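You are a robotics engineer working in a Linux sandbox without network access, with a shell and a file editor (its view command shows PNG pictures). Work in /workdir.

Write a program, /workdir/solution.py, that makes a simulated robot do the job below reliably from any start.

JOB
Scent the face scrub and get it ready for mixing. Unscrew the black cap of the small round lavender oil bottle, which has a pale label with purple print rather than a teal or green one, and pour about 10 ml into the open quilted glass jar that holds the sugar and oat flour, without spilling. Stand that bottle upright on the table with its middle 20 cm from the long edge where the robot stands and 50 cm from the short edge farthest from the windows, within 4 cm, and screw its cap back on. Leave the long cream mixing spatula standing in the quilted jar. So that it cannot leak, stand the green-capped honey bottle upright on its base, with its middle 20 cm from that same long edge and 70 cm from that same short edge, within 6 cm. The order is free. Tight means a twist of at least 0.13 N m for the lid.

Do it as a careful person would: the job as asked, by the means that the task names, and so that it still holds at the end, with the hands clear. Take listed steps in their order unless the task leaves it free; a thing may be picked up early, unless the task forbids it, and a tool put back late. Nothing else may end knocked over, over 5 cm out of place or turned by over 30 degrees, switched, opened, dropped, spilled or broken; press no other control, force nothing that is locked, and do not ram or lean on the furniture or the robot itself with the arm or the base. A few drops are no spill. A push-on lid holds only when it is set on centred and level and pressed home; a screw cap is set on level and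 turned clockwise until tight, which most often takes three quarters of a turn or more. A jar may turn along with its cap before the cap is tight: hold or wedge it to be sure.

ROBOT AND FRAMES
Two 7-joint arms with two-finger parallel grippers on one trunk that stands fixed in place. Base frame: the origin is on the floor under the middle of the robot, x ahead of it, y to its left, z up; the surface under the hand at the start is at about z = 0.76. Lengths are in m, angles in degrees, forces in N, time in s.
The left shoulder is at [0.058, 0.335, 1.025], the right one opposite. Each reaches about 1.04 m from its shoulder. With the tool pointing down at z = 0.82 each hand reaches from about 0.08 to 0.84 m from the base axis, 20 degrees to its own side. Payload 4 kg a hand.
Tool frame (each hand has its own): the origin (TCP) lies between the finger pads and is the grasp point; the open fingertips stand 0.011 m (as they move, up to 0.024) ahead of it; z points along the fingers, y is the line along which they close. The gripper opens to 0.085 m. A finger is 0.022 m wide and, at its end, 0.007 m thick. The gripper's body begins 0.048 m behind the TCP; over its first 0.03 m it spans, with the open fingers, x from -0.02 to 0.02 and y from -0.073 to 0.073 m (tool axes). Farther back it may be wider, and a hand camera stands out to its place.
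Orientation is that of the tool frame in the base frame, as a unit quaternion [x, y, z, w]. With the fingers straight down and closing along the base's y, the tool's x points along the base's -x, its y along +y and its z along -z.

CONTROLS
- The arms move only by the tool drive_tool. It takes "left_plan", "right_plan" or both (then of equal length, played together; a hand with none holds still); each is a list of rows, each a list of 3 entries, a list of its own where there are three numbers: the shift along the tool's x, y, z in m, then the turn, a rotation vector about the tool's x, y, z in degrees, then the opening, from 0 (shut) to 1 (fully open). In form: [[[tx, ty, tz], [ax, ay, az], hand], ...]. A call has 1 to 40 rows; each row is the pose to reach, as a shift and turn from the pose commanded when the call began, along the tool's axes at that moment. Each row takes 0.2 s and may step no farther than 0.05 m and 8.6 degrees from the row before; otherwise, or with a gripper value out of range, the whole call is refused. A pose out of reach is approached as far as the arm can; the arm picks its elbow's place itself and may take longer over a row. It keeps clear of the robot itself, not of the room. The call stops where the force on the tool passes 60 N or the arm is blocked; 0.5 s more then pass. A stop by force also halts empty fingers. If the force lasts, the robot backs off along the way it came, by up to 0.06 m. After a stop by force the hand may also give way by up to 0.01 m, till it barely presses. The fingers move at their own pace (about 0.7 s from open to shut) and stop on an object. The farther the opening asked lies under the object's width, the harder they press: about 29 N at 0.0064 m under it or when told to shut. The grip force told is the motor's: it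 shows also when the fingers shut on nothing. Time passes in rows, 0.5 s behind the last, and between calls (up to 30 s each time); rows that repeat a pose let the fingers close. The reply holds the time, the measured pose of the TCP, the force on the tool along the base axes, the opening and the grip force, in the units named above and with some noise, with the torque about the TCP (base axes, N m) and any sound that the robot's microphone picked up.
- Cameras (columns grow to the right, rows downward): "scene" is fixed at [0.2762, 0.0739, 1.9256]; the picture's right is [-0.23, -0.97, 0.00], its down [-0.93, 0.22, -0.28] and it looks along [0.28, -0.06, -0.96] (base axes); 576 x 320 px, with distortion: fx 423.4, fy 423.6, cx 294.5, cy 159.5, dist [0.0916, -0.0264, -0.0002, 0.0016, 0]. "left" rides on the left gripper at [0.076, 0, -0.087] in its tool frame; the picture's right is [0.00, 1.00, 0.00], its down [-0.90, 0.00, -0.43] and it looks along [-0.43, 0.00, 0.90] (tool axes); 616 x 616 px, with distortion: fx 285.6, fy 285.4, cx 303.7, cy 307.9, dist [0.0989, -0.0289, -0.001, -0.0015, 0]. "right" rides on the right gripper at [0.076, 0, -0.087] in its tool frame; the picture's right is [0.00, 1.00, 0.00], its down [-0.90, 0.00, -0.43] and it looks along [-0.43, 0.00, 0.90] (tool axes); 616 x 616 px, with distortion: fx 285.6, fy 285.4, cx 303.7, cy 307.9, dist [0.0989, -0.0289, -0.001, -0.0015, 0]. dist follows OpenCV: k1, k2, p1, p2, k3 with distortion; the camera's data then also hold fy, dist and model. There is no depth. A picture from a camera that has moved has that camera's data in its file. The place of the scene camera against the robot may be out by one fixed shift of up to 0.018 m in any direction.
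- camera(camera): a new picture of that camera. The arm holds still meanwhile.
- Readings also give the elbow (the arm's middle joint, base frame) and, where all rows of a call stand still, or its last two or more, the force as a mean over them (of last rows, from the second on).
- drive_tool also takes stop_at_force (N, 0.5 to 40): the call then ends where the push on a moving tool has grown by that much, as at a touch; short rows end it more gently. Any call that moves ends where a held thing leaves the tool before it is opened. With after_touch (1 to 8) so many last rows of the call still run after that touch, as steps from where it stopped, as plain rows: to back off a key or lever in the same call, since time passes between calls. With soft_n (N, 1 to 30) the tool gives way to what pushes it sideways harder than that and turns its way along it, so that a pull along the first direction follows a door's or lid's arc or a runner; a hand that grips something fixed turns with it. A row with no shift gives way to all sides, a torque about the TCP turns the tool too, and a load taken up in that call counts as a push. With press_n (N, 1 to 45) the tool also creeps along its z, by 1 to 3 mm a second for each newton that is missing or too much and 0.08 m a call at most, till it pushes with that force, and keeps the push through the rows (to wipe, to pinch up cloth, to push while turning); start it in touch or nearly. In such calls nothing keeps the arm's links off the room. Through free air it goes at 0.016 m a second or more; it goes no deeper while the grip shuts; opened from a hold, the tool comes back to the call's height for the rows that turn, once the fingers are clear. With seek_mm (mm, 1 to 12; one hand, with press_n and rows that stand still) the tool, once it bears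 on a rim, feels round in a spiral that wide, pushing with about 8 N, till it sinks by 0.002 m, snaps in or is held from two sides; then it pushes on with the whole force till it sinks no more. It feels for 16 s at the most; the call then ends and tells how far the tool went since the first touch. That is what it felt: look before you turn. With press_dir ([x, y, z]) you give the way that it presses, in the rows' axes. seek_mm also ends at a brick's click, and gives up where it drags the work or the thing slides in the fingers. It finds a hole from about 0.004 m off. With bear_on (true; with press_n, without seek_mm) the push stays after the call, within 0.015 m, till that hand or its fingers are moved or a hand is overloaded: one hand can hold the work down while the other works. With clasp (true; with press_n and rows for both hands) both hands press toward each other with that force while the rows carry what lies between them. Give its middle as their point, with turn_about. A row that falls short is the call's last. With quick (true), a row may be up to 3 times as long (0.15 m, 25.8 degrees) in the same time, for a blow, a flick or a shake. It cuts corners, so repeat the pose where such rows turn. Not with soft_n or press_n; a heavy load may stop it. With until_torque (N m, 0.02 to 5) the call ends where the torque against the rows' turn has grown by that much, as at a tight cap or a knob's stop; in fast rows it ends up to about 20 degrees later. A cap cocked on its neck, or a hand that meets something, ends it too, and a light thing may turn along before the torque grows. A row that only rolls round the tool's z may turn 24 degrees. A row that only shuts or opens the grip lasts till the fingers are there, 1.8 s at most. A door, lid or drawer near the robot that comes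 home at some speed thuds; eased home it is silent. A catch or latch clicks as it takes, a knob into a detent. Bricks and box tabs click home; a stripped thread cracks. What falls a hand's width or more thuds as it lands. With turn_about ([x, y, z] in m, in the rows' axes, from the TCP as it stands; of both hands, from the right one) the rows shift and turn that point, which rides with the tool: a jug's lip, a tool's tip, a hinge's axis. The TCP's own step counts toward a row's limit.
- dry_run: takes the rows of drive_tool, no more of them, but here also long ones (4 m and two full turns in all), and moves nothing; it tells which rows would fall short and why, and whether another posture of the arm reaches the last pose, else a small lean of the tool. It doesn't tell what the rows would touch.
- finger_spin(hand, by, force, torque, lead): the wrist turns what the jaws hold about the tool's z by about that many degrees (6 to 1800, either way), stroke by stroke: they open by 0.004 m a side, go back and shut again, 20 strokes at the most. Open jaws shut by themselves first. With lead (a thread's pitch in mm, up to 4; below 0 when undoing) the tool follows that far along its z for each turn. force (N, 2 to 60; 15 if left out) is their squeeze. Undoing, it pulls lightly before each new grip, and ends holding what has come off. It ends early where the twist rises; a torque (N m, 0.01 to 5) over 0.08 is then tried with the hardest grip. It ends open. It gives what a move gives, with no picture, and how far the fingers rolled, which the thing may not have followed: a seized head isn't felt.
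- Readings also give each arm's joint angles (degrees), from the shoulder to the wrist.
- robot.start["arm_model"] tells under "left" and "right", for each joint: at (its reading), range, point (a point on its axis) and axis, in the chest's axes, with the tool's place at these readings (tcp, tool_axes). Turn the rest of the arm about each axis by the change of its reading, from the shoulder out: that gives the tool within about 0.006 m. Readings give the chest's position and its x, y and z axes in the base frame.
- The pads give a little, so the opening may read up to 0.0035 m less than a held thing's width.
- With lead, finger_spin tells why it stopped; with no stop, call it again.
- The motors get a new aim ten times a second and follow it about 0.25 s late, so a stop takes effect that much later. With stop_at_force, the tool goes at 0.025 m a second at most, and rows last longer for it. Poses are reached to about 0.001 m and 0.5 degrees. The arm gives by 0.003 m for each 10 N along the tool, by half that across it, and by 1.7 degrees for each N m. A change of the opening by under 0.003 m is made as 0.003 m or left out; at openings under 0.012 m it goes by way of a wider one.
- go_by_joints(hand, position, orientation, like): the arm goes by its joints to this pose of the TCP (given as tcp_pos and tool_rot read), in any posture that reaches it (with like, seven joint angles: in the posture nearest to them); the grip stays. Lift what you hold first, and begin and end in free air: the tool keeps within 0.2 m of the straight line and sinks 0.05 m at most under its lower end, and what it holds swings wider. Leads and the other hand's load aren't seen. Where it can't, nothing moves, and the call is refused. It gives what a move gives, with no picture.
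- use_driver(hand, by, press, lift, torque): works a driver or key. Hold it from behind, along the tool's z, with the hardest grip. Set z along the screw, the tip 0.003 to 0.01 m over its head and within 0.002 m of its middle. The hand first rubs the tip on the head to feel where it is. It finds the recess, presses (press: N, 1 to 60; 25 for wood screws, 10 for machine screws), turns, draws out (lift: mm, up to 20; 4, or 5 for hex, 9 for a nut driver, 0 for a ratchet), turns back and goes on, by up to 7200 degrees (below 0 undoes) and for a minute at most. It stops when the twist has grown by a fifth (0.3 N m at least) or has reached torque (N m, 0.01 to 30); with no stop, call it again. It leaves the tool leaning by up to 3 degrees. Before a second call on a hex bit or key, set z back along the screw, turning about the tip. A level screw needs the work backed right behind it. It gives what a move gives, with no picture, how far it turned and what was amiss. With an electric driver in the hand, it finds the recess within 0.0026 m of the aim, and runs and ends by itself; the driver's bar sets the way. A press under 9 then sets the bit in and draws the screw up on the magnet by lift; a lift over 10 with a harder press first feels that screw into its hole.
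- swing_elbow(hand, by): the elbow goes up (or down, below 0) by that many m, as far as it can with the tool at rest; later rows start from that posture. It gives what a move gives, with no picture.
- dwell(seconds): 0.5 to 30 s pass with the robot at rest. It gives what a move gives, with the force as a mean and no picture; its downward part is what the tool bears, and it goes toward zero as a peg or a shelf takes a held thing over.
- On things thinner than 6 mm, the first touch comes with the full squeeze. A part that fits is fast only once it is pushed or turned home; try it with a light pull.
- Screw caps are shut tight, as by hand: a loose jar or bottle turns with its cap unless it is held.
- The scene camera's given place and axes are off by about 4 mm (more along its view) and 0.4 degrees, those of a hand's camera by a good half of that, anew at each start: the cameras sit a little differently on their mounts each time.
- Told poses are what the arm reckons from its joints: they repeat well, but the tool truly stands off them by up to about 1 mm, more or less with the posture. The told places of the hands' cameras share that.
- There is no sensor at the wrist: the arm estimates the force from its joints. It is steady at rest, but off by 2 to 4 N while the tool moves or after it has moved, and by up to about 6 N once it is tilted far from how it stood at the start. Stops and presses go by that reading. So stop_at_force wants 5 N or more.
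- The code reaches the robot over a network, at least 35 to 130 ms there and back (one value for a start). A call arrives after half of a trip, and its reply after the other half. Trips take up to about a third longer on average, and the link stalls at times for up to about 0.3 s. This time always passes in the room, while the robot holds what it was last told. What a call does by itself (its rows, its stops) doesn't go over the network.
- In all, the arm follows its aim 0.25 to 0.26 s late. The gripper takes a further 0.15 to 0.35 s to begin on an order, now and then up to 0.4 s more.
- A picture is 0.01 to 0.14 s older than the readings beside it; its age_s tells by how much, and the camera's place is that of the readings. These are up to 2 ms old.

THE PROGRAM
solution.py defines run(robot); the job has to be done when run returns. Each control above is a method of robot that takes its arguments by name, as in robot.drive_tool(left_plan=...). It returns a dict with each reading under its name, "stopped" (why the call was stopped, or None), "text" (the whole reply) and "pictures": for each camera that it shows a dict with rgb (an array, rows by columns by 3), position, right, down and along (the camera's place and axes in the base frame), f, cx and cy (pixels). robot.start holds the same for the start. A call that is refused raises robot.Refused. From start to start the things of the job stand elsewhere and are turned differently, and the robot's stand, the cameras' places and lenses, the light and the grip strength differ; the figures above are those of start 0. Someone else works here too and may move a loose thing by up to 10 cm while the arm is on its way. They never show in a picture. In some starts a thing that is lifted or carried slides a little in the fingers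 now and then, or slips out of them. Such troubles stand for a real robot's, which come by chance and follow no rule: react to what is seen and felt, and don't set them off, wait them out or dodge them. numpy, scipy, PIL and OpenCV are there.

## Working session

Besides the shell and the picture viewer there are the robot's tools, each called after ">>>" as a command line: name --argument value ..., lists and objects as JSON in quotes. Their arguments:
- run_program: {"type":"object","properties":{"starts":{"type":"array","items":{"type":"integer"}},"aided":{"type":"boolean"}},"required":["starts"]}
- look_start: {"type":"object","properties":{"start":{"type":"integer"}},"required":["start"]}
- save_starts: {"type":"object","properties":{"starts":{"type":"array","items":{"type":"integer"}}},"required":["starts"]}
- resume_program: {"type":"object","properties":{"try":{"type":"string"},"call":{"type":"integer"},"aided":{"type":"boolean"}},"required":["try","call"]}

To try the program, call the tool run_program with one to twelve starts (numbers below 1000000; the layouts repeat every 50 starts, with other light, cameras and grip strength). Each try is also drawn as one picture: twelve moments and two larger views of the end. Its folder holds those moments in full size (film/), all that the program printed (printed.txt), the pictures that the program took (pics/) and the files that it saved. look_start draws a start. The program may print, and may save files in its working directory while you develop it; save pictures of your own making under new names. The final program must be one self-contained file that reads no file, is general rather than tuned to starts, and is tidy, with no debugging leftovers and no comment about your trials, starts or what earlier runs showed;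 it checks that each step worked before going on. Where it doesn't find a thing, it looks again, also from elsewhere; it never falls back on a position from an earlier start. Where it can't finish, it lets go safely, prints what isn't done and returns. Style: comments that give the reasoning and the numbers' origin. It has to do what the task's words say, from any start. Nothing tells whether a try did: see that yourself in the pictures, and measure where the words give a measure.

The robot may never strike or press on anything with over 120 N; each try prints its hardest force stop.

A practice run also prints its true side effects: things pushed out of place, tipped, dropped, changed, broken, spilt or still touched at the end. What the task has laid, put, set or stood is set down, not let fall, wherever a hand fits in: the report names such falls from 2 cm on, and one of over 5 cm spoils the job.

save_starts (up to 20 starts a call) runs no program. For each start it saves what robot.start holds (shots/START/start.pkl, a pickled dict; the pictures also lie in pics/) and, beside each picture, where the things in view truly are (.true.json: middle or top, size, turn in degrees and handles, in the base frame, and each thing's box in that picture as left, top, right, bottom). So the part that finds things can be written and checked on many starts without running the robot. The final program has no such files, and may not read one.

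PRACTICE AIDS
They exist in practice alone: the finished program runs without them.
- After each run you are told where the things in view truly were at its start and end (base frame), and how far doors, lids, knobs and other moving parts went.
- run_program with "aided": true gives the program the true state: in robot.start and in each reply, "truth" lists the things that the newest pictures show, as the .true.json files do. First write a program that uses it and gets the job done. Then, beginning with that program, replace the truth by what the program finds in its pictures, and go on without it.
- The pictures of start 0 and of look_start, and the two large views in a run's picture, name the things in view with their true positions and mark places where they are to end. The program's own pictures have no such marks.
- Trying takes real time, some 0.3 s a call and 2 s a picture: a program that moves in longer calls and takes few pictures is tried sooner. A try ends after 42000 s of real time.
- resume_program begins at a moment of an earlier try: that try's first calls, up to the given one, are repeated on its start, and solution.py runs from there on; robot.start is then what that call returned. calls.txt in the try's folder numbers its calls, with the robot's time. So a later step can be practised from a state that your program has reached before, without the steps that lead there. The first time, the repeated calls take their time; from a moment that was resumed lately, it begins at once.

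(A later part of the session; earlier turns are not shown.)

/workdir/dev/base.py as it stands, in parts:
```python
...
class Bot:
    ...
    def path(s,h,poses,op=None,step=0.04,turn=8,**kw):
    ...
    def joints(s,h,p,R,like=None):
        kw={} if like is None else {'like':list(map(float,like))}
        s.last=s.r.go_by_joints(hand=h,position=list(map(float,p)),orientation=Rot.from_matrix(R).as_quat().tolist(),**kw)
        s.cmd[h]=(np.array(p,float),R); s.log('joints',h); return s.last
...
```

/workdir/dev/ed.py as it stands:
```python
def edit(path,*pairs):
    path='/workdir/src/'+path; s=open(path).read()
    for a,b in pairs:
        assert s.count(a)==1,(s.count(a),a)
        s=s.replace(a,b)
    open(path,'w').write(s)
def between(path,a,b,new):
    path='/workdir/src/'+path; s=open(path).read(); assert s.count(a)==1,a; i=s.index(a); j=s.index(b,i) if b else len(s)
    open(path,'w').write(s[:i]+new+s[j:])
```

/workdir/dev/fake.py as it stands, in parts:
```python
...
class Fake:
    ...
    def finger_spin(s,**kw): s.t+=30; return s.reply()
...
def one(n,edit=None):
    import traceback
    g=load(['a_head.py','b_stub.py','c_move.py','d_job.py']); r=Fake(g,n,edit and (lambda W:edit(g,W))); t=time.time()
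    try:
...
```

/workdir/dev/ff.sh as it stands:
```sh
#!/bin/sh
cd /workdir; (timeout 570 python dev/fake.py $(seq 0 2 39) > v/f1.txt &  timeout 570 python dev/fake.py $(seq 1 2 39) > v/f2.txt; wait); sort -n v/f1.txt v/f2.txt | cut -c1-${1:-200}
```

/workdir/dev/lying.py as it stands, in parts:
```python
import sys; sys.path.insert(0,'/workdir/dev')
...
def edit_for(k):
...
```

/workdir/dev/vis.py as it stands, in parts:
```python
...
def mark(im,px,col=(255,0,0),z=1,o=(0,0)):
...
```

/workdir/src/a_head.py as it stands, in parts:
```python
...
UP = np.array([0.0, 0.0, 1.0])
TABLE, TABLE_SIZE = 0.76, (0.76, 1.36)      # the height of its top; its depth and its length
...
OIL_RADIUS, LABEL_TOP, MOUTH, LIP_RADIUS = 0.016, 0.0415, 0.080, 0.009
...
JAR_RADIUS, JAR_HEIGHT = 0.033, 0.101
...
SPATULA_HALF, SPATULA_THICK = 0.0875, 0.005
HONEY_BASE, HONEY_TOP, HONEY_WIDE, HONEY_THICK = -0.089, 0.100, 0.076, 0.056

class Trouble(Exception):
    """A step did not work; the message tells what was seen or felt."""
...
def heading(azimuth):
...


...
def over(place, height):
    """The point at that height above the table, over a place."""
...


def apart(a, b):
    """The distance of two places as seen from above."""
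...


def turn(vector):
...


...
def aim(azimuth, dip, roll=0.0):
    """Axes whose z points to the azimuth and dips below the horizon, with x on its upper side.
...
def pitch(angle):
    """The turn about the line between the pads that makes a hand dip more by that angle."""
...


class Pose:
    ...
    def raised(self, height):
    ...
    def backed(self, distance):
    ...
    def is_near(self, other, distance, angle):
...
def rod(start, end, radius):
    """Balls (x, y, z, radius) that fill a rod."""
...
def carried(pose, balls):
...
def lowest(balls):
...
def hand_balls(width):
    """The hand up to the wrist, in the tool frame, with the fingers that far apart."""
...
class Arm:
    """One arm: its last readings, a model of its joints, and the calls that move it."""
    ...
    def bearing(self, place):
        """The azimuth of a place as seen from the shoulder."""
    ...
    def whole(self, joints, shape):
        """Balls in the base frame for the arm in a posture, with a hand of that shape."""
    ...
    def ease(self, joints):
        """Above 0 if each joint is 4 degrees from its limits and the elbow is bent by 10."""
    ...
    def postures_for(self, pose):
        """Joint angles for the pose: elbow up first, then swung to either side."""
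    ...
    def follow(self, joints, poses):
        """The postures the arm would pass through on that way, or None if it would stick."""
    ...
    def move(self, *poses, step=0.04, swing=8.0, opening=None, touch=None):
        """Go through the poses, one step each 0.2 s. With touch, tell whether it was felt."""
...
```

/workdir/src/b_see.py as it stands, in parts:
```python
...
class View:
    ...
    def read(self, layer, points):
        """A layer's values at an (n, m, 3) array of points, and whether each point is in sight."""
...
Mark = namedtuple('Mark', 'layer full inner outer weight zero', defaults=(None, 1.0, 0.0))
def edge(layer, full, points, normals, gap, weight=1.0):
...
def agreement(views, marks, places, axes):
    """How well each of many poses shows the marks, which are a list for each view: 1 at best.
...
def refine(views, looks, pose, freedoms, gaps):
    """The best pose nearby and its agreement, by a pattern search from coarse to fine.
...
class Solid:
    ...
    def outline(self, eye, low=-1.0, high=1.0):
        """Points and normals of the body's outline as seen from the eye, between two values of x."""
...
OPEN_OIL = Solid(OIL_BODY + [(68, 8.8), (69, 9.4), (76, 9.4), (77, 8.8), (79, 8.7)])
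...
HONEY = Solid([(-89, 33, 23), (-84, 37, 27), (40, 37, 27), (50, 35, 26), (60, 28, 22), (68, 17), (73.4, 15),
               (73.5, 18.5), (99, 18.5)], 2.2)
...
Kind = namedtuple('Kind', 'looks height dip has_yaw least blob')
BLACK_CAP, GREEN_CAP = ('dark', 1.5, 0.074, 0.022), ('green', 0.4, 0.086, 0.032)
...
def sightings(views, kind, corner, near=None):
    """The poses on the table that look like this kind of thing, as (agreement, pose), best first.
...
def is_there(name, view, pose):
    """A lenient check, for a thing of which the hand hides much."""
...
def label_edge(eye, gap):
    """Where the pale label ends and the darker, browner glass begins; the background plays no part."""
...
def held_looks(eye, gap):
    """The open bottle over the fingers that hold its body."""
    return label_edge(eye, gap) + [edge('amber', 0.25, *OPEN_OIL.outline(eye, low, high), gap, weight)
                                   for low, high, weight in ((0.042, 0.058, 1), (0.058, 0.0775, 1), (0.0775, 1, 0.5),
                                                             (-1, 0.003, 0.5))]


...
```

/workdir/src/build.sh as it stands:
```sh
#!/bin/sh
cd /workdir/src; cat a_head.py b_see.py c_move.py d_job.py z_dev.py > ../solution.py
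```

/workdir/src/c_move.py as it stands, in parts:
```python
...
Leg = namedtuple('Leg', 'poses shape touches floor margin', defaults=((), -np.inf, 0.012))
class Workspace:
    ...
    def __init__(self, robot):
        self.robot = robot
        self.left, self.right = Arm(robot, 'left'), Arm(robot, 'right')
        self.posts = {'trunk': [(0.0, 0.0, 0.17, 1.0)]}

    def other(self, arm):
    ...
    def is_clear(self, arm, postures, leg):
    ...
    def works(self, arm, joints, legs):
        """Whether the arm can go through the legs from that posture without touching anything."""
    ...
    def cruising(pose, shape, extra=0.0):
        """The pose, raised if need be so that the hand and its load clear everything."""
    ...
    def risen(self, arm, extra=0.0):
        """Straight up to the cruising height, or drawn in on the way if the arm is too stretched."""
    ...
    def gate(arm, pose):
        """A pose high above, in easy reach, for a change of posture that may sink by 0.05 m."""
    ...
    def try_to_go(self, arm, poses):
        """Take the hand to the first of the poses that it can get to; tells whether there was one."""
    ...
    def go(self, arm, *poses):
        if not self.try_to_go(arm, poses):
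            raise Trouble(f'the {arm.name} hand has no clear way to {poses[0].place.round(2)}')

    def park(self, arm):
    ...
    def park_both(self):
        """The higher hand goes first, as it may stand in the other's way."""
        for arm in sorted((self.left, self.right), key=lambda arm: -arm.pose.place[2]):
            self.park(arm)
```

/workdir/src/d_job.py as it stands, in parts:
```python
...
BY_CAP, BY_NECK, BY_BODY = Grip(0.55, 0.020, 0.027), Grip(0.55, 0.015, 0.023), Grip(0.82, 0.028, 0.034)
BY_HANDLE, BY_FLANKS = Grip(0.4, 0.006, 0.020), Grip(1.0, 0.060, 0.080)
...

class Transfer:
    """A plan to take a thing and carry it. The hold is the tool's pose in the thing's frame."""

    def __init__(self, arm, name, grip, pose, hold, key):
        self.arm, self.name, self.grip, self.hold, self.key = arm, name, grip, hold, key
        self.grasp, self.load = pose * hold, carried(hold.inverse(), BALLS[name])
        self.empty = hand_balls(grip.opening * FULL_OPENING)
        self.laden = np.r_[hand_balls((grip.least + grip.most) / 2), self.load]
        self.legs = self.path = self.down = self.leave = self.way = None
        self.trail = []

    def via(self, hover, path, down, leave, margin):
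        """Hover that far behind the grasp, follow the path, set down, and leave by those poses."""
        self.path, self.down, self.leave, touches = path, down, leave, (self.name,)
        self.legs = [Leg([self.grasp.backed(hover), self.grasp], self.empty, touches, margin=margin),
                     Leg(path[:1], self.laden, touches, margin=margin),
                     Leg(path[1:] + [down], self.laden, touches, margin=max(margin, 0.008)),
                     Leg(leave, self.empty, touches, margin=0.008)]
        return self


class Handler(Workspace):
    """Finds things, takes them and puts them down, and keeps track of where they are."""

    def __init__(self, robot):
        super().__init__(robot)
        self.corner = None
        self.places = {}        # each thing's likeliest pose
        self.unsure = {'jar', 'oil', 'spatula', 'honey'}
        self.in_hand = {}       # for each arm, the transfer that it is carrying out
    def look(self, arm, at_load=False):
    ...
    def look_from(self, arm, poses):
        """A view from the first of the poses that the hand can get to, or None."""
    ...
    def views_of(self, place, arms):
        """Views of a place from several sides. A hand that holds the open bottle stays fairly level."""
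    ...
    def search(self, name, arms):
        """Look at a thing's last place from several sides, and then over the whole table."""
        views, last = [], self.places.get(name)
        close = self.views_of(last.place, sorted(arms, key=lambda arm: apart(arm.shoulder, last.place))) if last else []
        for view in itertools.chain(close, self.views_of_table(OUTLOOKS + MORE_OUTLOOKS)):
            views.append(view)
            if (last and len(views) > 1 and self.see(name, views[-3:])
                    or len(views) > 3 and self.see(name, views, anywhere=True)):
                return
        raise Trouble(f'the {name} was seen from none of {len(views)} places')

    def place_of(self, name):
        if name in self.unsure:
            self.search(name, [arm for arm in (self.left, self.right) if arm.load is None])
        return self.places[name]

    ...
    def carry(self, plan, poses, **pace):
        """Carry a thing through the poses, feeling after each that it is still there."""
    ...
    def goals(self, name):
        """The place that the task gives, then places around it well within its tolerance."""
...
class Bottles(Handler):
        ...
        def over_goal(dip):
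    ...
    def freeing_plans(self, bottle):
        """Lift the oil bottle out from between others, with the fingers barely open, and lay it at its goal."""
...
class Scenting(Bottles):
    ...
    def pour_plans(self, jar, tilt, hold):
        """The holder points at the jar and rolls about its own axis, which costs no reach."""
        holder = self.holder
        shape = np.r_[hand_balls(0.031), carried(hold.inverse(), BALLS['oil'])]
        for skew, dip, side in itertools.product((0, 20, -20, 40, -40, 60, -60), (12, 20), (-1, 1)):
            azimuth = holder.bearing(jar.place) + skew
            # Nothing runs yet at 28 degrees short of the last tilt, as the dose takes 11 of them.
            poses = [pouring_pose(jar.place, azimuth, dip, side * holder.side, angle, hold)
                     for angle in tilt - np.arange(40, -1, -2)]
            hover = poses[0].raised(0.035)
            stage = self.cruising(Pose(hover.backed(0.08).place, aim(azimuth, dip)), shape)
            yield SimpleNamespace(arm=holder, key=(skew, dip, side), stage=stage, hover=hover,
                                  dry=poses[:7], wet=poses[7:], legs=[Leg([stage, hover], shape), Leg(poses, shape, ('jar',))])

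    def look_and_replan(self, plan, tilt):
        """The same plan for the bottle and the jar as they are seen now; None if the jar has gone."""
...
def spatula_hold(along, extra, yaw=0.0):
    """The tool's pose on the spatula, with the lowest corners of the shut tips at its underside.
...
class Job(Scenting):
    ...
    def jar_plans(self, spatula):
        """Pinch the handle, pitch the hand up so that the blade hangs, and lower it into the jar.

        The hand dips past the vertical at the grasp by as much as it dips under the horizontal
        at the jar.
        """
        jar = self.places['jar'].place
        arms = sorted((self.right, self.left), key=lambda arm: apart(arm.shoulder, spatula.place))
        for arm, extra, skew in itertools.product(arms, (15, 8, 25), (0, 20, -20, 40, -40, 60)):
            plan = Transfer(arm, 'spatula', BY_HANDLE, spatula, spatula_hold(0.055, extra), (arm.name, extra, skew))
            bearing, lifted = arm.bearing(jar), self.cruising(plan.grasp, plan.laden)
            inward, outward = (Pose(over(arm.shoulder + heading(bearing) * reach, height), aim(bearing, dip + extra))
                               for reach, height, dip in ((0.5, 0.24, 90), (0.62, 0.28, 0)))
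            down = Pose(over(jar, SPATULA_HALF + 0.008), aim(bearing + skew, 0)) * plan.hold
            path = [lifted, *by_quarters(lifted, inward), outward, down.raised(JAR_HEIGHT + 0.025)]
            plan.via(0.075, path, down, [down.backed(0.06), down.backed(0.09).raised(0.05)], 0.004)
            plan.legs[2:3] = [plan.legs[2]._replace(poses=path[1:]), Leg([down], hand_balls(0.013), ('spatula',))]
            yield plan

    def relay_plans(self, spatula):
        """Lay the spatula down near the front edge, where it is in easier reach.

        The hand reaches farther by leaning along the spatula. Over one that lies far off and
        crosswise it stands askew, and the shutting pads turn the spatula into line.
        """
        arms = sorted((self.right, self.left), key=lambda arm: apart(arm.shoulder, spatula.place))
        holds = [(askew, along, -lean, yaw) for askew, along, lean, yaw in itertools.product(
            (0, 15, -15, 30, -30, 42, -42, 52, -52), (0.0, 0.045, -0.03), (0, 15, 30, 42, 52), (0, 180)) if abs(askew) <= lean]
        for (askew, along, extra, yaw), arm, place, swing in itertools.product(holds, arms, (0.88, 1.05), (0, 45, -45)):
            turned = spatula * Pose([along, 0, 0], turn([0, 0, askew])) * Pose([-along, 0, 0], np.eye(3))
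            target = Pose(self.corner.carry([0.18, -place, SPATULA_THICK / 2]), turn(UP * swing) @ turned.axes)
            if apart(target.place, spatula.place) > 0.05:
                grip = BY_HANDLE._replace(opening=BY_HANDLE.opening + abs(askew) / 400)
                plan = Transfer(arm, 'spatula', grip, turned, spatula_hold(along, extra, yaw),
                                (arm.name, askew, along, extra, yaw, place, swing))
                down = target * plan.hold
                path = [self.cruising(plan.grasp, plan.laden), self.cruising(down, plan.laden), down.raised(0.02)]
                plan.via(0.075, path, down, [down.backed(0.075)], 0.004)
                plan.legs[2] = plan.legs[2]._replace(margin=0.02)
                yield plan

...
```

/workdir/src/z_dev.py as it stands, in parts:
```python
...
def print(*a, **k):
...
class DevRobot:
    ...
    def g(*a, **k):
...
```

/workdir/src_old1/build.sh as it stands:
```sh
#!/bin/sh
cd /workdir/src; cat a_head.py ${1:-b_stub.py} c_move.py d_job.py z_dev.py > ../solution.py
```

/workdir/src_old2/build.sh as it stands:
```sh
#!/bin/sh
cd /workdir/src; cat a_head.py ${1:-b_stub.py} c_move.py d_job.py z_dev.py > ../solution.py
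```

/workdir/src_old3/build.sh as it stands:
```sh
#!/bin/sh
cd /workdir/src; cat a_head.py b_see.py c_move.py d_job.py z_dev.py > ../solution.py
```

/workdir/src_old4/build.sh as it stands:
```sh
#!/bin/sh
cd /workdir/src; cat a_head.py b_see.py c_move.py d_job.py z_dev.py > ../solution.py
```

```bash
cd /workdir; cut -c1-200 runs/028_start121/log.txt | sed -n 20,75p | sed 's/qui\[.*//'; grep -n "left the tool" runs/028*/log.txt | cut -c1-200
```

```text
    FIND oil n1 [0.786, 0.317, 0.76] up1 err[1, 2, 0] 0.2s
#15 t42 drive l move<take<hand_over<scent p[0.7676, 0.3177, 0.9038] w0.0474 F[-1.8, 1.0, 1.2] q[-9, 54, -26, 53, 24, 63, -12] 
#16 t45 drive l move<descend<take<hand_over p[0.7851, 0.3167, 0.8403] w0.0474 F[0.0, 1.8, 1.6] q[-8, 60, -26, 52, 27, 58, -13] 
#17 pic 006_take_l lav[0.785,0.315,0.8] y-80 t0 
    IS_THERE ('oil', True) 0.0s
#18 t47 drive l grip<take<hand_over<scent p[0.7851, 0.3167, 0.8407] w0.0230 F[0.0, 1.7, 1.7] q[-8, 60, -26, 52, 27, 58, -13] 
#19 t48 drive l move<carry<carry<hand_over p[0.7843, 0.317, 0.871] w0.0230 F[-1.2, 0.2, -0.1] q[-8, 58, -26, 50, 26, 62, -12] 
#20 pic 007_check_hold_l lav[0.784,0.316,0.83] y-80 t1 
    HELD oil [-2, 1, 0] tilt 1 nominal 0 w0.0230
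#21 t49 drive l move<carry<hand_over<scent p[0.7437, 0.3244, 0.8702] w0.0230 F[0.1, 0.4, 2.5] q[-11, 53, -26, 63, 26, 55, -14] 
DRILL drop
#22 t51 drive l move<carry<hand_over<scent p[0.7238, 0.3276, 0.8707] w0.0493 F[1.6, 2.3, 0.7] q[-12, 50, -26, 69, 25, 52, -15] 
#23 t52 dwell r carry<hand_over<scent<work p[0.4841, -0.2186, 0.9812] w0.0704 F[2.3, -1.5, 2.4] q[-30, 51, -1, 122, 100, -91, -8] 
#24 t53 drive l grip<carry<hand_over<scent p[0.7236, 0.3274, 0.8701] w0.0000 F[1.4, 2.3, 0.8] q[-12, 50, -26, 69, 25, 52, -15] 
#25 pic 008_check_hold_l lav[0.784,0.366,0.776] y-66 t90 
    HELD oil [44, -40, 66] tilt 90 nominal 0 w0.0000
#26 t54 drive l grip<check_hold<check_hold<carry p[0.7236, 0.3274, 0.8701] w0.0467 F[1.5, 2.3, 0.7] q[-12, 50, -26, 69, 25, 52, -15] 
Trying to pour 10 ml of the lavender oil into the jar: the oil slipped out of the fingers.
#27 t57 drive l move<travel<try_to_go<look_from p[0.562, 0.3285, 1.0181] w0.0467 F[-0.6, 2.0, -0.9] q[-30, 11, -34, 114, 18, 23, -16] 
#28 pic 009_look_from_l lav[0.784,0.366,0.776] y-66 t90 
#29 t59 drive l move<travel<try_to_go<go p[0.4201, 0.42, 1.1012] w0.0467 F[0.2, 0.6, -0.8] q[-54, -6, -30, 104, -12, 62, 28] 
#30 t64 drive r move<travel<try_to_go<look_from p[0.6101, 0.2142, 1.0181] w0.0701 F[-2.2, -3.1, 1.4] q[65, 49, 51, 59, 129, -54, -153] 
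#31 pic 010_look_from_r lav[0.784,0.366,0.776] y-66 t90 
    FIND oil n2 [0.747, 0.352, 0.776] up0 err[0, 2, 0] 0.8s
#32 t69 drive r move<travel<try_to_go<go p[0.4181, -0.4202, 1.1013] w0.0704 F[-0.6, -1.7, -0.7] q[94, 14, 132, 106, 156, -68, -137] 
#33 t74 drive l move<travel<take<shift_bottle p[0.7911, 0.372, 0.8676] w0.0339 F[-1.2, 2.3, 1.1] q[-16, 63, -46, 52, 53, 66, 134] 
#34 pic 011_take_l lav[0.784,0.366,0.776] y-66 t90 
    FIND oil n1 [0.747, 0.351, 0.776] up0 err[0, 0, 0] 0.3s
#35 t76 drive l move<take<shift_bottle<scent p[0.7929, 0.3698, 0.8702] w0.0339 F[-0.7, 2.7, -0.1] q[-16, 62, -46, 52, 54, 65, 134] 
#36 t80 drive l move<descend<take<shift_bottle p[0.8165, 0.3789, 0.7889] w0.0339 F[0.0, 0.7, 0.1] q[-14, 71, -43, 47, 55, 60, 135] 
#37 pic 012_take_l lav[0.784,0.366,0.776] y-66 t90 
    IS_THERE ('oil', True) 0.0s
#38 t81 drive l grip<take<shift_bottle<scent p[0.8165, 0.3789, 0.7892] w0.0230 F[0.1, 0.6, 0.3] q[-14, 70, -43, 47, 55, 60, 135] 
#39 t83 drive l move<carry<carry<shift_bottle p[0.8168, 0.38, 0.9162] w0.0224 F[0.3, 0.3, 0.2] q[-14, 64, -47, 38, 51, 73, 142] 
#40 pic 013_check_hold_l lav[0.813,0.377,0.798] y-143 t44 
    HELD oil [4, 0, 109] tilt 44 nominal 90 w0.0224
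#41 t84 drive l move<carry<carry<shift_bottle p[0.8114, 0.3782, 0.9169] w0.0000 F[-2.0, 1.6, -0.6] q[-14, 62, -46, 41, 51, 72, 141] stopped in row 1 (left hand): the held thing left the tool; the comm
#42 t84 drive l grip<carry<carry<shift_bottle p[0.8113, 0.3783, 0.9167] w0.0000 F[-2.0, 1.6, 0.0] q[-14, 63, -46, 41, 51, 73, 141] 
#43 pic 014_check_hold_l lav[0.791,0.372,0.776] y-68 t90 
    HELD oil [26, 3, 126] tilt 90 nominal 90 w0.0000
#44 t86 drive l grip<check_hold<check_hold<carry p[0.8113, 0.3783, 0.9167] w0.0339 F[-1.9, 1.6, -0.1] q[-14, 63, -46, 41, 51, 73, 141] 
Trying to pour 10 ml of the lavender oil into the jar: the oil slipped out of the fingers.
#45 t91 drive l move<travel<try_to_go<look_from p[0.6507, 0.369, 1.0195] w0.0339 F[0.5, 2.5, 0.7] q[-18, 20, -18, 99, 14, 27, -11] 
#46 pic 015_look_from_l lav[0.791,0.372,0.776] y-68 t90 
#47 t93 drive l move<travel<try_to_go<go p[0.4204, 0.4182, 1.1011] w0.0339 F[-0.5, 0.6, 1.0] q[-39, -5, -17, 104, -10, 62, 24] 
#48 t98 drive r move<travel<try_to_go<look_from p[0.6557, 0.2314, 0.9688] w0.0704 F[-0.7, -2.8, 1.4] q[67, 53, 49, 73, 99, -32, -126] 
#49 pic 016_look_from_r lav[0.791,0.372,0.776] y-68 t90 
    FIND oil n2 [0.828, 0.389, 0.776] up0 err[0, 2, 0] 0.8s
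#50 t104 drive r move<travel<try_to_go<go p[0.4174, -0.4199, 1.0968] w0.0704 F[-1.6, -3.2, -0.9] q[96, 13, 133, 107, 156, -67, -137] 
#51 t109 drive l move<travel<take<shift_bottle p[0.7916, 0.3749, 0.8691] w0.0429 F[-1.2, 0.7, 0.2] q[-14, 60, -37, 53, 45, 62, 139] 
#52 pic 017_take_l lav[0.791,0.372,0.776] y-68 t90 
    FIND oil n1 NONE 0.3s
#53 t114 drive l move<travel<try_to_go<look_from p[0.6679, 0.3765, 1.0201] w0.0429 F[-0.1, 0.4, 1.3] q[-10, 22, -8, 96, 6, 28, -4] 
#54 pic 018_look_from_l lav[0.791,0.372,0.776] y-68 t90 
#55 t117 drive l move<travel<try_to_go<go p[0.4209, 0.4198, 1.0997] w0.0429 F[1.2, 1.8, 1.5] q[-26, -5, -6, 105, -8, 62, 23] 
#56 t122 drive r move<travel<try_to_go<look_from p[0.6746, 0.2404, 0.969] w0.0704 F[1.1, -3.0, -0.2] q[65, 55, 49, 67, 103, -32, -131] 
runs/028_start121/log.txt:56:#41 t84 drive l move<carry<carry<shift_bottle p[0.8114, 0.3782, 0.9169] w0.0000 F[-2.0, 1.6, -0.6] q[-14, 62, -46, 41, 51, 72, 141] stopped in row 1 (left hand): the held 
```

```bash
cd /workdir; cat > t.py <<'E'
from dev.ed import *
between('d_job.py','    def freeing_plans(self, bottle):','            hold = Pose([along, 0, -0.013]','''    def freeing_plans(self, bottle):
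        """Lift the oil bottle out from between others, fingers barely open, and lay it at its goal."""
        grip, goal = BY_BODY._replace(opening=0.5), self.goals('oil')[0]
        # The margin may be less than none, as the posts are 0.004 m wider than their bottles.
        for margin, along, lean, roll, yaw, arm, azimuth in itertools.product(
                (0.003, -0.003), (0.03, 0.012, 0.042, 0.049, 0.005), (0, 18, -18, 35, -35), (0, 12, -12),
                (0, 180), (self.left, self.right), (-55, 55, -125, 125)):
''')
E
python t.py; (timeout 570 python dev/lying.py $(seq 0 2 59) > v/f1.txt &  timeout 570 python dev/lying.py $(seq 1 2 59) > v/f2.txt; wait); cat v/f1.txt v/f2.txt | grep -c ok; cat v/f1.txt v/f2.txt | grep -v "ok$" | cut -c1-150; cat v/f1.txt v/f2.txt | grep -o "cpu[0-9]*" | sort | uniq -c | tr '\n' ' '; cd src; cat a_head.py b_see.py c_move.py d_job.py > ../v/final.py; cd ..; awk '{print length}' v/final.py | sort -n | awk '{if($1>100)a++; if($1>110)b++; if($1>120)c++} END{print NR,a,b,c}'; python - <<'E'
import ast,re,collections
s=open('/workdir/v/final.py').read(); t=ast.parse(s)
names=collections.Counter(re.findall(r'[A-Za-z_]\w*',s))
defs=[n.name for n in ast.walk(t) if isinstance(n,(ast.FunctionDef,ast.ClassDef))]+[n.id for n in ast.walk(t) if isinstance(n,ast.Name) and isinstance(n.ctx,ast.Store)]+[n.attr for n in ast.walk(t) if isinstance(n,ast.Attribute) and isinstance(n.ctx,ast.Store)]+[n.arg for n in ast.walk(t) if isinstance(n,ast.arg)]
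print(sorted({d for d in defs if names[d]<2}))
for f in ast.walk(t):
    if isinstance(f,ast.FunctionDef):
        st={n.id for n in ast.walk(f) if isinstance(n,ast.Name) and isinstance(n.ctx,ast.Store)}|{a.arg for a in f.args.args}; ld={n.id for n in ast.walk(f) if isinstance(n,ast.Name) and isinstance(n.ctx,ast.Load)}
        if st-ld-{'_','self'}: print(f.name,st-ld-{'_','self'})
E
awk 'length>112 {print FILENAME": "FNR": "length}' src/[abcd]_[hsmj]*.py | grep -v stub | tr '\n' ' '
```

```text
54
d0.032 [0.77 0.28] 138 0 t78 j1 cpu7 o:l,0.012,0,0,0,-55 o:r,T,0,0.032,40,85,0 Trying to stand the lavender bottle at its place: the right hand has no
d0.034 [0.68 0.23] -57 10 t40 j2 cpu24  Trying to stand the lavender bottle at its place: no hand can take the oil at [0.68 0.23 0.78]. Trying to stan
d0.036 [0.62 0.32] 12 28 t30 j0 cpu23  Trying to stand the lavender bottle at its place: no hand can take the oil at [0.62 0.32 0.78]. Trying to stand
d0.055 [0.74 0.23] 39 0 t67 j0 cpu7 o:l,0.03,0,-12,0,-55 o:r,T,0,0.032,40,85,0 Trying to stand the lavender bottle at its place: the right hand has no
d0.036 [0.75 0.34] 32 21 t30 j0 cpu23  Trying to stand the lavender bottle at its place: no hand can take the oil at [0.75 0.34 0.78]. Trying to stand
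d0.032 [0.65 0.24] -123 39 t34 j1 cpu25  Trying to stand the lavender bottle at its place: no hand can take the oil at [0.65 0.24 0.78]. Trying to sta
      3 cpu0      30 cpu1       1 cpu11       7 cpu2       2 cpu23       1 cpu24       1 cpu25       7 cpu3       3 cpu4       2 cpu5       2 cpu7       1 cpu9 1874 140 36 3
['HONEY_TOP', 'HONEY_WIDE', '__mul__', 'run']
corner_looks {'eye'}
label_colours {'values'}
src/b_see.py: 54: 116 src/b_see.py: 162: 118 src/b_see.py: 196: 119 src/b_see.py: 250: 115 src/b_see.py: 263: 116 src/b_see.py: 361: 113 src/b_see.py: 387: 114 src/b_see.py: 424: 117 src/b_see.py: 446: 116 src/d_job.py: 6: 113 src/d_job.py: 92: 117 src/d_job.py: 127: 120 src/d_job.py: 145: 121 src/d_job.py: 161: 119 src/d_job.py: 285: 116 src/d_job.py: 313: 115 src/d_job.py: 372: 114 src/d_job.py: 419: 118 src/d_job.py: 477: 114 src/d_job.py: 535: 127 src/d_job.py: 722: 116 src/d_job.py: 724: 117 src/d_job.py: 729: 114 src/d_job.py: 740: 127 src/d_job.py: 741: 120 src/d_job.py: 749: 114 src/d_job.py: 816: 113 src/d_job.py: 861: 113 src/d_job.py: 874: 113 
```

```bash
cd /workdir; cat > t.py <<'E'
import sys; sys.argv=sys.argv[:1]; sys.path.insert(0,'dev')
from lying import *
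class Stop(Exception): pass
def e(g,W):
    edit_for(0)(g,W); WS=g['Workspace']; go=WS.go
    def go2(s,arm,*poses):
        try: go(s,arm,*poses)
        except g['Trouble']:
            P=lambda *a:print(*a,file=sys.stderr); P(arm.name,arm.joints.round(),arm.pose.place.round(3),arm.pose.axes[:,2].round(2),arm.ease(arm.joints))
            shape=arm.shape(); Leg=g['Leg']
            for extra in (0,0.04,0.09):
                r=s.risen(arm,extra); f=arm.follow(arm.joints,[r]); P(extra,(r.place-arm.pose.place).round(3),f and f[-1].round())
            leave=[s.risen(arm),s.gate(arm,arm.pose)]; f=arm.follow(arm.joints,leave); P('gate',leave[1].place.round(3),f and f[-1].round())
            for j in arm.postures_for(s.gate(arm,poses[0])):
                b=f[-1] if f else arm.joints; P(j.round(),[round(g['lowest'](arm.whole(q,shape)),3) for q in np.linspace(b,j,6)],s.is_clear(arm,np.linspace(b,j,20),Leg([],shape,(),0)))
            raise Stop
    WS.go=go2
print(one(0,e))
E
python t.py
```

```text
d0.032 [0.77 0.28] 138 0 t78 j1 cpu6 o:l,0.012,0,0,0,-55 o:r,T,0,0.032,40,85,0 Stop() go2:16<park:507<park_both:513<look_over_bottles:1357<work:1396<run:1413<one:55right [   9.   80.  -60.   29. -171.  -91.  -82.] [0.578 0.085 0.878] [-0.49  0.59 -0.64] 0.23860584084147263
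0 [0.    0.    0.028] None
0.04 [0.    0.    0.068] None
0.09 [0.    0.    0.118] None
gate [0.531 0.048 1.04 ] None
[-18.  -6.   1. 105.  -7.  62.  22.] [np.float64(0.859), np.float64(0.879), np.float64(0.97), np.float64(0.97), np.float64(0.97), np.float64(0.97)] True
[ 25.  -9.  38. 106.   1.  61.  14.] [np.float64(0.859), np.float64(0.867), np.float64(0.97), np.float64(0.97), np.float64(0.97), np.float64(0.97)] True
[  1.  -6.  19. 106.  -4.  61.  19.] [np.float64(0.859), np.float64(0.871), np.float64(0.97), np.float64(0.97), np.float64(0.97), np.float64(0.97)] True
[ 30.  -9.  42. 106.   2.  61.  12.] [np.float64(0.859), np.float64(0.867), np.float64(0.97), np.float64(0.97), np.float64(0.97), np.float64(0.97)] True
[-38.  -5. -16. 105. -10.  62.  25.] [np.float64(0.859), np.float64(0.891), np.float64(0.97), np.float64(0.97), np.float64(0.97), np.float64(0.97)] True
[  8.  -7.  24. 106.  -3.  61.  18.] [np.float64(0.859), np.float64(0.869), np.float64(0.97), np.float64(0.97), np.float64(0.97), np.float64(0.97)] True
```

```bash
cd /workdir; cat > t.py <<'E'
from dev.ed import *
edit('c_move.py',('''        if not self.try_to_go(arm, poses):
            raise Trouble(f'the {arm.name} hand has no clear way to {poses[0].place.round(2)}')
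''','''        """The robot may find a way up out of a cramped posture where the model of its joints sees none."""
        if not self.try_to_go(arm, poses):
            arm.move(self.risen(arm, 0.04))
            if not self.try_to_go(arm, poses):
                raise Trouble(f'the {arm.name} hand has no clear way to {poses[0].place.round(2)}')
'''))
edit('a_head.py',('HONEY_BASE, HONEY_TOP, HONEY_WIDE, HONEY_THICK = -0.089, 0.100, 0.076, 0.056','HONEY_BASE, HONEY_THICK = -0.089, 0.056'))
E
python t.py; python dev/lying.py 0 40; awk 'length>110 {print FILENAME":"FNR": "$0}' src/a_head.py src/b_see.py src/c_move.py src/d_job.py | sed 's/src\///'
```

```text
d0.032 [0.77 0.28] 138 0 t99 j2 cpu6 o:l,0.012,0,0,0,-55 o:r,T,0,0.032,40,85,0 ok
d0.055 [0.74 0.23] 39 0 t89 j1 cpu6 o:l,0.03,0,-12,0,-55 o:r,T,0,0.032,40,85,0 ok
b_see.py:54:                 cv2.circle(self.free, (int(column), int(row)), int(self.focal[0] * (radius + 0.003) / depth), 0, -1)
b_see.py:60:             links = itertools.product((-0.019, 0.019), ((half + 0.003, tip - 0.04), (half + 0.03, tip - 0.045),
b_see.py:162:         normals = np.cross(np.roll(self.points, -1, 1) - np.roll(self.points, 1, 1), np.gradient(self.points, axis=0))
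b_see.py:196: OIL_BODY = [(0.5, 13.5), (3, 15.7), (44, 15.7), (48, 14.7), (52, 12.6), (58, 9), (58.5, 10.4), (60.3, 10.4), (61, 8.8)]
b_see.py:250:     return [edge('red', -0.2, *HONEY.outline(eye, 0.0735), gap), Mark('green', 0.2, HONEY.face(eye, 0.076, 0.099)),
b_see.py:263:     'oil': [Kind(oil_looks, 0.0, 0, False, 0.38, BLACK_CAP), Kind(oil_looks, OIL_RADIUS, 90, True, 0.5, BLACK_CAP)],
b_see.py:361:     found = [(score - kind.least, pose) for kind in kinds for score, pose in sightings(views, kind, corner, near)
b_see.py:365:         poses = [pose for pose in poses if all(apart(pose.place, other) > other[2] + 0.008 for other in others)]
b_see.py:387:     return agreement([view], [[mark for mark in marks if len(mark.inner)]], pose.place[None], pose.axes)[0] > 0.25
b_see.py:424:                                    for low, high, weight in ((0.042, 0.058, 1), (0.058, 0.0775, 1), (0.0775, 1, 0.5),
b_see.py:446:     score, seen = refine(views, looks, Pose(places[rough.argmax()], axes[rough.argmax()]), freedoms, (0.002, 0.001))
d_job.py:6:     'oil': np.r_[rod([0.012, 0, 0], [0.045, 0, 0], OIL_RADIUS + 0.001), rod([0.06, 0, 0], [0.072, 0, 0], 0.011)],
d_job.py:92:             view = self.look_from(arm, [Pose(over(place, 0.03), aim(arm.bearing(place) + skew, dip)).backed(distance)
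d_job.py:93:                                         for distance, dip in itertools.product((0.28, 0.36, 0.45, 0.2), dips)])
d_job.py:127:         close = self.views_of(last.place, sorted(arms, key=lambda arm: apart(arm.shoulder, last.place))) if last else []
d_job.py:145:             untried = (plan for plan in make_plans(pose) if not any(plan.hold.is_near(hold, 0.01, 5) for hold in missed))
d_job.py:161:             if free and not is_there(name, self.look(arm), seen) and not (doubted and doubted.is_near(seen, 0.005, 8)):
d_job.py:238:         return [middle] + [middle + heading(angle) * tolerance / 2 for angle in (180, 90, 135, 45, 225, 0, 270)]
d_job.py:272:             path = [self.cruising(plan.grasp, plan.laden), self.cruising(down, plan.laden), down.raised(0.025)]
d_job.py:285:             for roll, along, extra, arm in itertools.product(rolls, flanks.alongs, extras, (self.right, self.left)):
d_job.py:313:             again = over_goal(90).raised(-0.03) * Pose([flanks.alongs[0], 0, -flanks.short], pitch(flanks.dips[0]))
d_job.py:372:     rim = np.array([over(jar + heading(angle) * (JAR_RADIUS - 0.003), JAR_HEIGHT) for angle in range(0, 360, 10)])
d_job.py:419:         return way if self.works(arm, arm.joints, [Leg(way, plan.laden, margin=0.018)]) else [plan.path[0], plan.down]
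d_job.py:477:         return self.capper.read(self.robot.finger_spin(hand=self.capper.name, lead=3 * np.sign(how['by']), **how))
d_job.py:535:                                   dry=poses[:7], wet=poses[7:], legs=[Leg([stage, hover], shape), Leg(poses, shape, ('jar',))])
d_job.py:722:             plan = Transfer(arm, 'spatula', BY_HANDLE, spatula, spatula_hold(0.055, extra), (arm.name, extra, skew))
d_job.py:724:             inward, outward = (Pose(over(arm.shoulder + heading(bearing) * reach, height), aim(bearing, dip + extra))
d_job.py:729:             plan.legs[2:3] = [plan.legs[2]._replace(poses=path[1:]), Leg([down], hand_balls(0.013), ('spatula',))]
d_job.py:740:             (0, 15, -15, 30, -30, 42, -42, 52, -52), (0.0, 0.045, -0.03), (0, 15, 30, 42, 52), (0, 180)) if abs(askew) <= lean]
d_job.py:741:         for (askew, along, extra, yaw), arm, place, swing in itertools.product(holds, arms, (0.88, 1.05), (0, 45, -45)):
d_job.py:743:             target = Pose(self.corner.carry([0.18, -place, SPATULA_THICK / 2]), turn(UP * swing) @ turned.axes)
d_job.py:749:                 path = [self.cruising(plan.grasp, plan.laden), self.cruising(down, plan.laden), down.raised(0.02)]
d_job.py:797:             if not self.works(arm, arm.joints, [Leg([top, plan.down, *plan.leave], plan.empty, margin=0.004)]):
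d_job.py:816:         views = itertools.chain([self.look(plan.arm)], itertools.islice(self.views_of(jar.place, [plan.arm]), 2))
d_job.py:861:             arm.move(arm.pose.raised(TABLE + 0.003 - lowest(carried(arm.pose, arm.shape()))), step=0.01, touch=6)
d_job.py:874:             barred = {'cap'} | ({'pour'} if self.in_jar else set()) | (set() if self.capped else {'pour', 'oil'})
```

```bash
cd /workdir; cp -r src src_old5; cat > t.py <<'E'
from dev.ed import *
edit('b_see.py',
('''                cv2.circle(self.free, (int(column), int(row)), int(self.focal[0] * (radius + 0.003) / depth), 0, -1)
''','''                size = self.focal[0] * (radius + 0.003) / depth
                cv2.circle(self.free, (int(column), int(row)), int(size), 0, -1)
'''),
('''            links = itertools.product((-0.019, 0.019), ((half + 0.003, tip - 0.04), (half + 0.03, tip - 0.045),
                                                        (0.005, -0.07), (0.07, -0.07)))
            for corners in (list(pad), [(x, y, z) for x, (y, z) in links]):
''','''            link = ((half + 0.003, tip - 0.04), (half + 0.03, tip - 0.045), (0.005, -0.07), (0.07, -0.07))
            for corners in (list(pad), [(x, y, z) for x in (-0.019, 0.019) for y, z in link]):
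'''),
('''        normals = np.cross(np.roll(self.points, -1, 1) - np.roll(self.points, 1, 1), np.gradient(self.points, axis=0))
''','''        around = np.roll(self.points, -1, 1) - np.roll(self.points, 1, 1)
        normals = np.cross(around, np.gradient(self.points, axis=0))
'''),
('''(52, 12.6), (58, 9), (58.5, 10.4), (60.3, 10.4), (61, 8.8)]''','''(52, 12.6),
            (58, 9), (58.5, 10.4), (60.3, 10.4), (61, 8.8)]'''),
('''0.0735), gap), Mark('green', 0.2, HONEY''','''0.0735), gap),
            Mark('green', 0.2, HONEY'''),
('''0.38, BLACK_CAP), Kind(oil_looks, OIL_RADIUS''','''0.38, BLACK_CAP),
            Kind(oil_looks, OIL_RADIUS'''),
('''    found = [(score - kind.least, pose) for kind in kinds for score, pose in sightings(views, kind, corner, near)
''','''    found = [(score - kind.least, pose) for kind in kinds
             for score, pose in sightings(views, kind, corner, near)
'''),
('''        poses = [pose for pose in poses if all(apart(pose.place, other) > other[2] + 0.008 for other in others)]
''','''        poses = [pose for pose in poses if all(apart(pose.place, post) > post[2] + 0.008 for post in others)]
'''),
('''    return agreement([view], [[mark for mark in marks if len(mark.inner)]], pose.place[None], pose.axes)[0] > 0.25
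''','''    marks = [mark for mark in marks if len(mark.inner)]
    return agreement([view], [marks], pose.place[None], pose.axes)[0] > 0.25
'''),
('''    return label_edge(eye, gap) + [edge('amber', 0.25, *OPEN_OIL.outline(eye, low, high), gap, weight)
                                   for low, high, weight in ((0.042, 0.058, 1), (0.058, 0.0775, 1), (0.0775, 1, 0.5),
                                                             (-1, 0.003, 0.5))]
''','''    shoulder, neck, mouth, base = (0.042, 0.058, 1), (0.058, 0.0775, 1), (0.0775, 1, 0.5), (-1, 0.003, 0.5)
    return label_edge(eye, gap) + [edge('amber', 0.25, *OPEN_OIL.outline(eye, low, high), gap, weight)
                                   for low, high, weight in (shoulder, neck, mouth, base)]
'''),
('''    score, seen = refine(views, looks, Pose(places[rough.argmax()], axes[rough.argmax()]), freedoms, (0.002, 0.001))
''','''    best = rough.argmax()
    score, seen = refine(views, looks, Pose(places[best], axes[best]), freedoms, (0.002, 0.001))
'''))
edit('d_job.py',
('''OIL_RADIUS + 0.001), rod([0.06, 0, 0]''','''OIL_RADIUS + 0.001),
                 rod([0.06, 0, 0]'''),
('''            view = self.look_from(arm, [Pose(over(place, 0.03), aim(arm.bearing(place) + skew, dip)).backed(distance)
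                                        for distance, dip in itertools.product((0.28, 0.36, 0.45, 0.2), dips)])
''','''            aims = [Pose(over(place, 0.03), aim(arm.bearing(place) + skew, dip)) for dip in dips]
            view = self.look_from(arm, [pose.backed(far) for far in (0.28, 0.36, 0.45, 0.2) for pose in aims])
'''),
('''        views, last = [], self.places.get(name)
        close = self.views_of(last.place, sorted(arms, key=lambda arm: apart(arm.shoulder, last.place))) if last else []
''','''        views, last = [], self.places.get(name)
        close = self.views_of(last.place, nearest_first(arms, last.place)) if last else []
'''),
('''class Transfer:
''','''def nearest_first(arms, place):
    return sorted(arms, key=lambda arm: apart(arm.shoulder, place))


class Transfer:
'''),
('''            untried = (plan for plan in make_plans(pose) if not any(plan.hold.is_near(hold, 0.01, 5) for hold in missed))
''','''            untried = (plan for plan in make_plans(pose)
                       if not any(plan.hold.is_near(hold, 0.01, 5) for hold in missed))
'''),
('''            if free and not is_there(name, self.look(arm), seen) and not (doubted and doubted.is_near(seen, 0.005, 8)):
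''','''            confirmed = doubted and doubted.is_near(seen, 0.005, 8)
            if free and not is_there(name, self.look(arm), seen) and not confirmed:
'''),
('''        return [middle] + [middle + heading(angle) * tolerance / 2 for angle in (180, 90, 135, 45, 225, 0, 270)]
''','''        return [middle] + [middle + heading(angle) * tolerance / 2
                           for angle in (180, 90, 135, 45, 225, 0, 270)]
'''),
('''            path = [self.cruising(plan.grasp, plan.laden), self.cruising(down, plan.laden), down.raised(0.025)]
''','''            path = [self.cruising(pose, plan.laden) for pose in (plan.grasp, down)] + [down.raised(0.025)]
'''),
('''            for roll, along, extra, arm in itertools.product(rolls, flanks.alongs, extras, (self.right, self.left)):
''','''            for roll, along, extra, arm in itertools.product(rolls, flanks.alongs, extras, self.arms):
'''),
('''            again = over_goal(90).raised(-0.03) * Pose([flanks.alongs[0], 0, -flanks.short], pitch(flanks.dips[0]))
''','''            next_hold = Pose([flanks.alongs[0], 0, -flanks.short], pitch(flanks.dips[0]))
            again = over_goal(90).raised(-0.03) * next_hold
'''),
('''    rim = np.array([over(jar + heading(angle) * (JAR_RADIUS - 0.003), JAR_HEIGHT) for angle in range(0, 360, 10)])
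''','''    rim = np.array([over(jar + heading(angle) * (JAR_RADIUS - 0.003), JAR_HEIGHT)
                    for angle in range(0, 360, 10)])
'''),
('''        return way if self.works(arm, arm.joints, [Leg(way, plan.laden, margin=0.018)]) else [plan.path[0], plan.down]
''','''        is_wide = self.works(arm, arm.joints, [Leg(way, plan.laden, margin=0.018)])
        return way if is_wide else [plan.path[0], plan.down]
'''),
('''        return self.capper.read(self.robot.finger_spin(hand=self.capper.name, lead=3 * np.sign(how['by']), **how))
''','''        lead = 3 * np.sign(how['by'])
        return self.capper.read(self.robot.finger_spin(hand=self.capper.name, lead=lead, **how))
'''),
('''            yield SimpleNamespace(arm=holder, key=(skew, dip, side), stage=stage, hover=hover,
                                  dry=poses[:7], wet=poses[7:], legs=[Leg([stage, hover], shape), Leg(poses, shape, ('jar',))])
''','''            yield SimpleNamespace(arm=holder, key=(skew, dip, side), stage=stage, hover=hover,
                                  dry=poses[:7], wet=poses[7:],
                                  legs=[Leg([stage, hover], shape), Leg(poses, shape, ('jar',))])
'''),
('''        jar = self.places['jar'].place
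        arms = sorted((self.right, self.left), key=lambda arm: apart(arm.shoulder, spatula.place))
''','''        jar, arms = self.places['jar'].place, nearest_first(self.arms, spatula.place)
'''),
('''            plan = Transfer(arm, 'spatula', BY_HANDLE, spatula, spatula_hold(0.055, extra), (arm.name, extra, skew))
''','''            hold = spatula_hold(0.055, extra)
            plan = Transfer(arm, 'spatula', BY_HANDLE, spatula, hold, (arm.name, extra, skew))
'''),
('''            inward, outward = (Pose(over(arm.shoulder + heading(bearing) * reach, height), aim(bearing, dip + extra))
                               for reach, height, dip in ((0.5, 0.24, 90), (0.62, 0.28, 0)))
            down = Pose(over(jar, SPATULA_HALF + 0.008), aim(bearing + skew, 0)) * plan.hold
''','''            inward = Pose(over(arm.shoulder + heading(bearing) * 0.5, 0.24), aim(bearing, 90 + extra))
            outward = Pose(over(arm.shoulder + heading(bearing) * 0.62, 0.28), aim(bearing, extra))
            down = Pose(over(jar, SPATULA_HALF + 0.008), aim(bearing + skew, 0)) * hold
'''),
('''            plan.legs[2:3] = [plan.legs[2]._replace(poses=path[1:]), Leg([down], hand_balls(0.013), ('spatula',))]
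''','''            plan.legs[2:3] = [plan.legs[2]._replace(poses=path[1:]),
                              Leg([down], hand_balls(0.013), ('spatula',))]     # the blade may enter the jar
'''),
('''        arms = sorted((self.right, self.left), key=lambda arm: apart(arm.shoulder, spatula.place))
        holds = [(askew, along, -lean, yaw) for askew, along, lean, yaw in itertools.product(
            (0, 15, -15, 30, -30, 42, -42, 52, -52), (0.0, 0.045, -0.03), (0, 15, 30, 42, 52), (0, 180)) if abs(askew) <= lean]
        for (askew, along, extra, yaw), arm, place, swing in itertools.product(holds, arms, (0.88, 1.05), (0, 45, -45)):
''','''        holds = [(askew, along, -lean, yaw) for askew, along, lean, yaw in itertools.product(
            (0, 15, -15, 30, -30, 42, -42, 52, -52), (0.0, 0.045, -0.03), (0, 15, 30, 42, 52), (0, 180))
            if abs(askew) <= lean]
        for (askew, along, extra, yaw), arm, place, swing in itertools.product(
                holds, nearest_first(self.arms, spatula.place), (0.88, 1.05), (0, 45, -45)):
'''),
('''            target = Pose(self.corner.carry([0.18, -place, SPATULA_THICK / 2]), turn(UP * swing) @ turned.axes)
''','''            target = Pose(self.corner.carry([0.18, -place, SPATULA_THICK / 2]),
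                          turn(UP * swing) @ turned.axes)
'''),
('''                path = [self.cruising(plan.grasp, plan.laden), self.cruising(down, plan.laden), down.raised(0.02)]
''','''                path = [self.cruising(pose, plan.laden) for pose in (plan.grasp, down)] + [down.raised(0.02)]
'''),
('''            if not self.works(arm, arm.joints, [Leg([top, plan.down, *plan.leave], plan.empty, margin=0.004)]):
''','''            rest = Leg([top, plan.down, *plan.leave], plan.empty, margin=0.004)
            if not self.works(arm, arm.joints, [rest]):
'''),
('''        views = itertools.chain([self.look(plan.arm)], itertools.islice(self.views_of(jar.place, [plan.arm]), 2))
''','''        views = itertools.chain([self.look(plan.arm)],
                                itertools.islice(self.views_of(jar.place, [plan.arm]), 2))
'''),
('''            arm.move(arm.pose.raised(TABLE + 0.003 - lowest(carried(arm.pose, arm.shape()))), step=0.01, touch=6)
''','''            height = lowest(carried(arm.pose, arm.shape())) - TABLE
            arm.move(arm.pose.raised(0.003 - height), step=0.01, touch=6)
'''),
('''            barred = {'cap'} | ({'pour'} if self.in_jar else set()) | (set() if self.capped else {'pour', 'oil'})
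''','''            barred = ['cap'] + ['pour', 'oil'] * (not self.capped) + ['pour'] * self.in_jar
'''),
('''[arm for arm in (self.left, self.right) if arm.load is None]''','''[arm for arm in self.arms if arm.load is None]'''))
edit('c_move.py',('''        self.left, self.right = Arm(robot, 'left'), Arm(robot, 'right')
''','''        self.right, self.left = self.arms = Arm(robot, 'right'), Arm(robot, 'left')
'''),('sorted((self.left, self.right), key=lambda arm: -arm.pose.place[2])','sorted(self.arms, key=lambda arm: -arm.pose.place[2])'))
E
python t.py;  awk 'length>110 {print FILENAME":"FNR": "$0}' src/a_head.py src/b_see.py src/c_move.py src/d_job.py; sh dev/ff.sh 130 > v/ff.txt; awk '{print $NF}' v/ff.txt | sort | uniq -c; grep -n "in_jar" src/d_job.py
```

```text
     40 ok
724:        self.in_jar = False
835:        self.in_jar = any(shows_spatula_in(view, jar) for view in views)
836:        if not self.in_jar:
857:                'spatula': self.in_jar, 'honey': self.is_at_goal('honey')}
893:            barred = ['cap'] + ['pour', 'oil'] * (not self.capped) + ['pour'] * self.in_jar
```

```bash
cd /workdir; sh src/build.sh; python -m py_compile solution.py && echo ok; grep -c DRILL solution.py
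```

```text
ok
0
```

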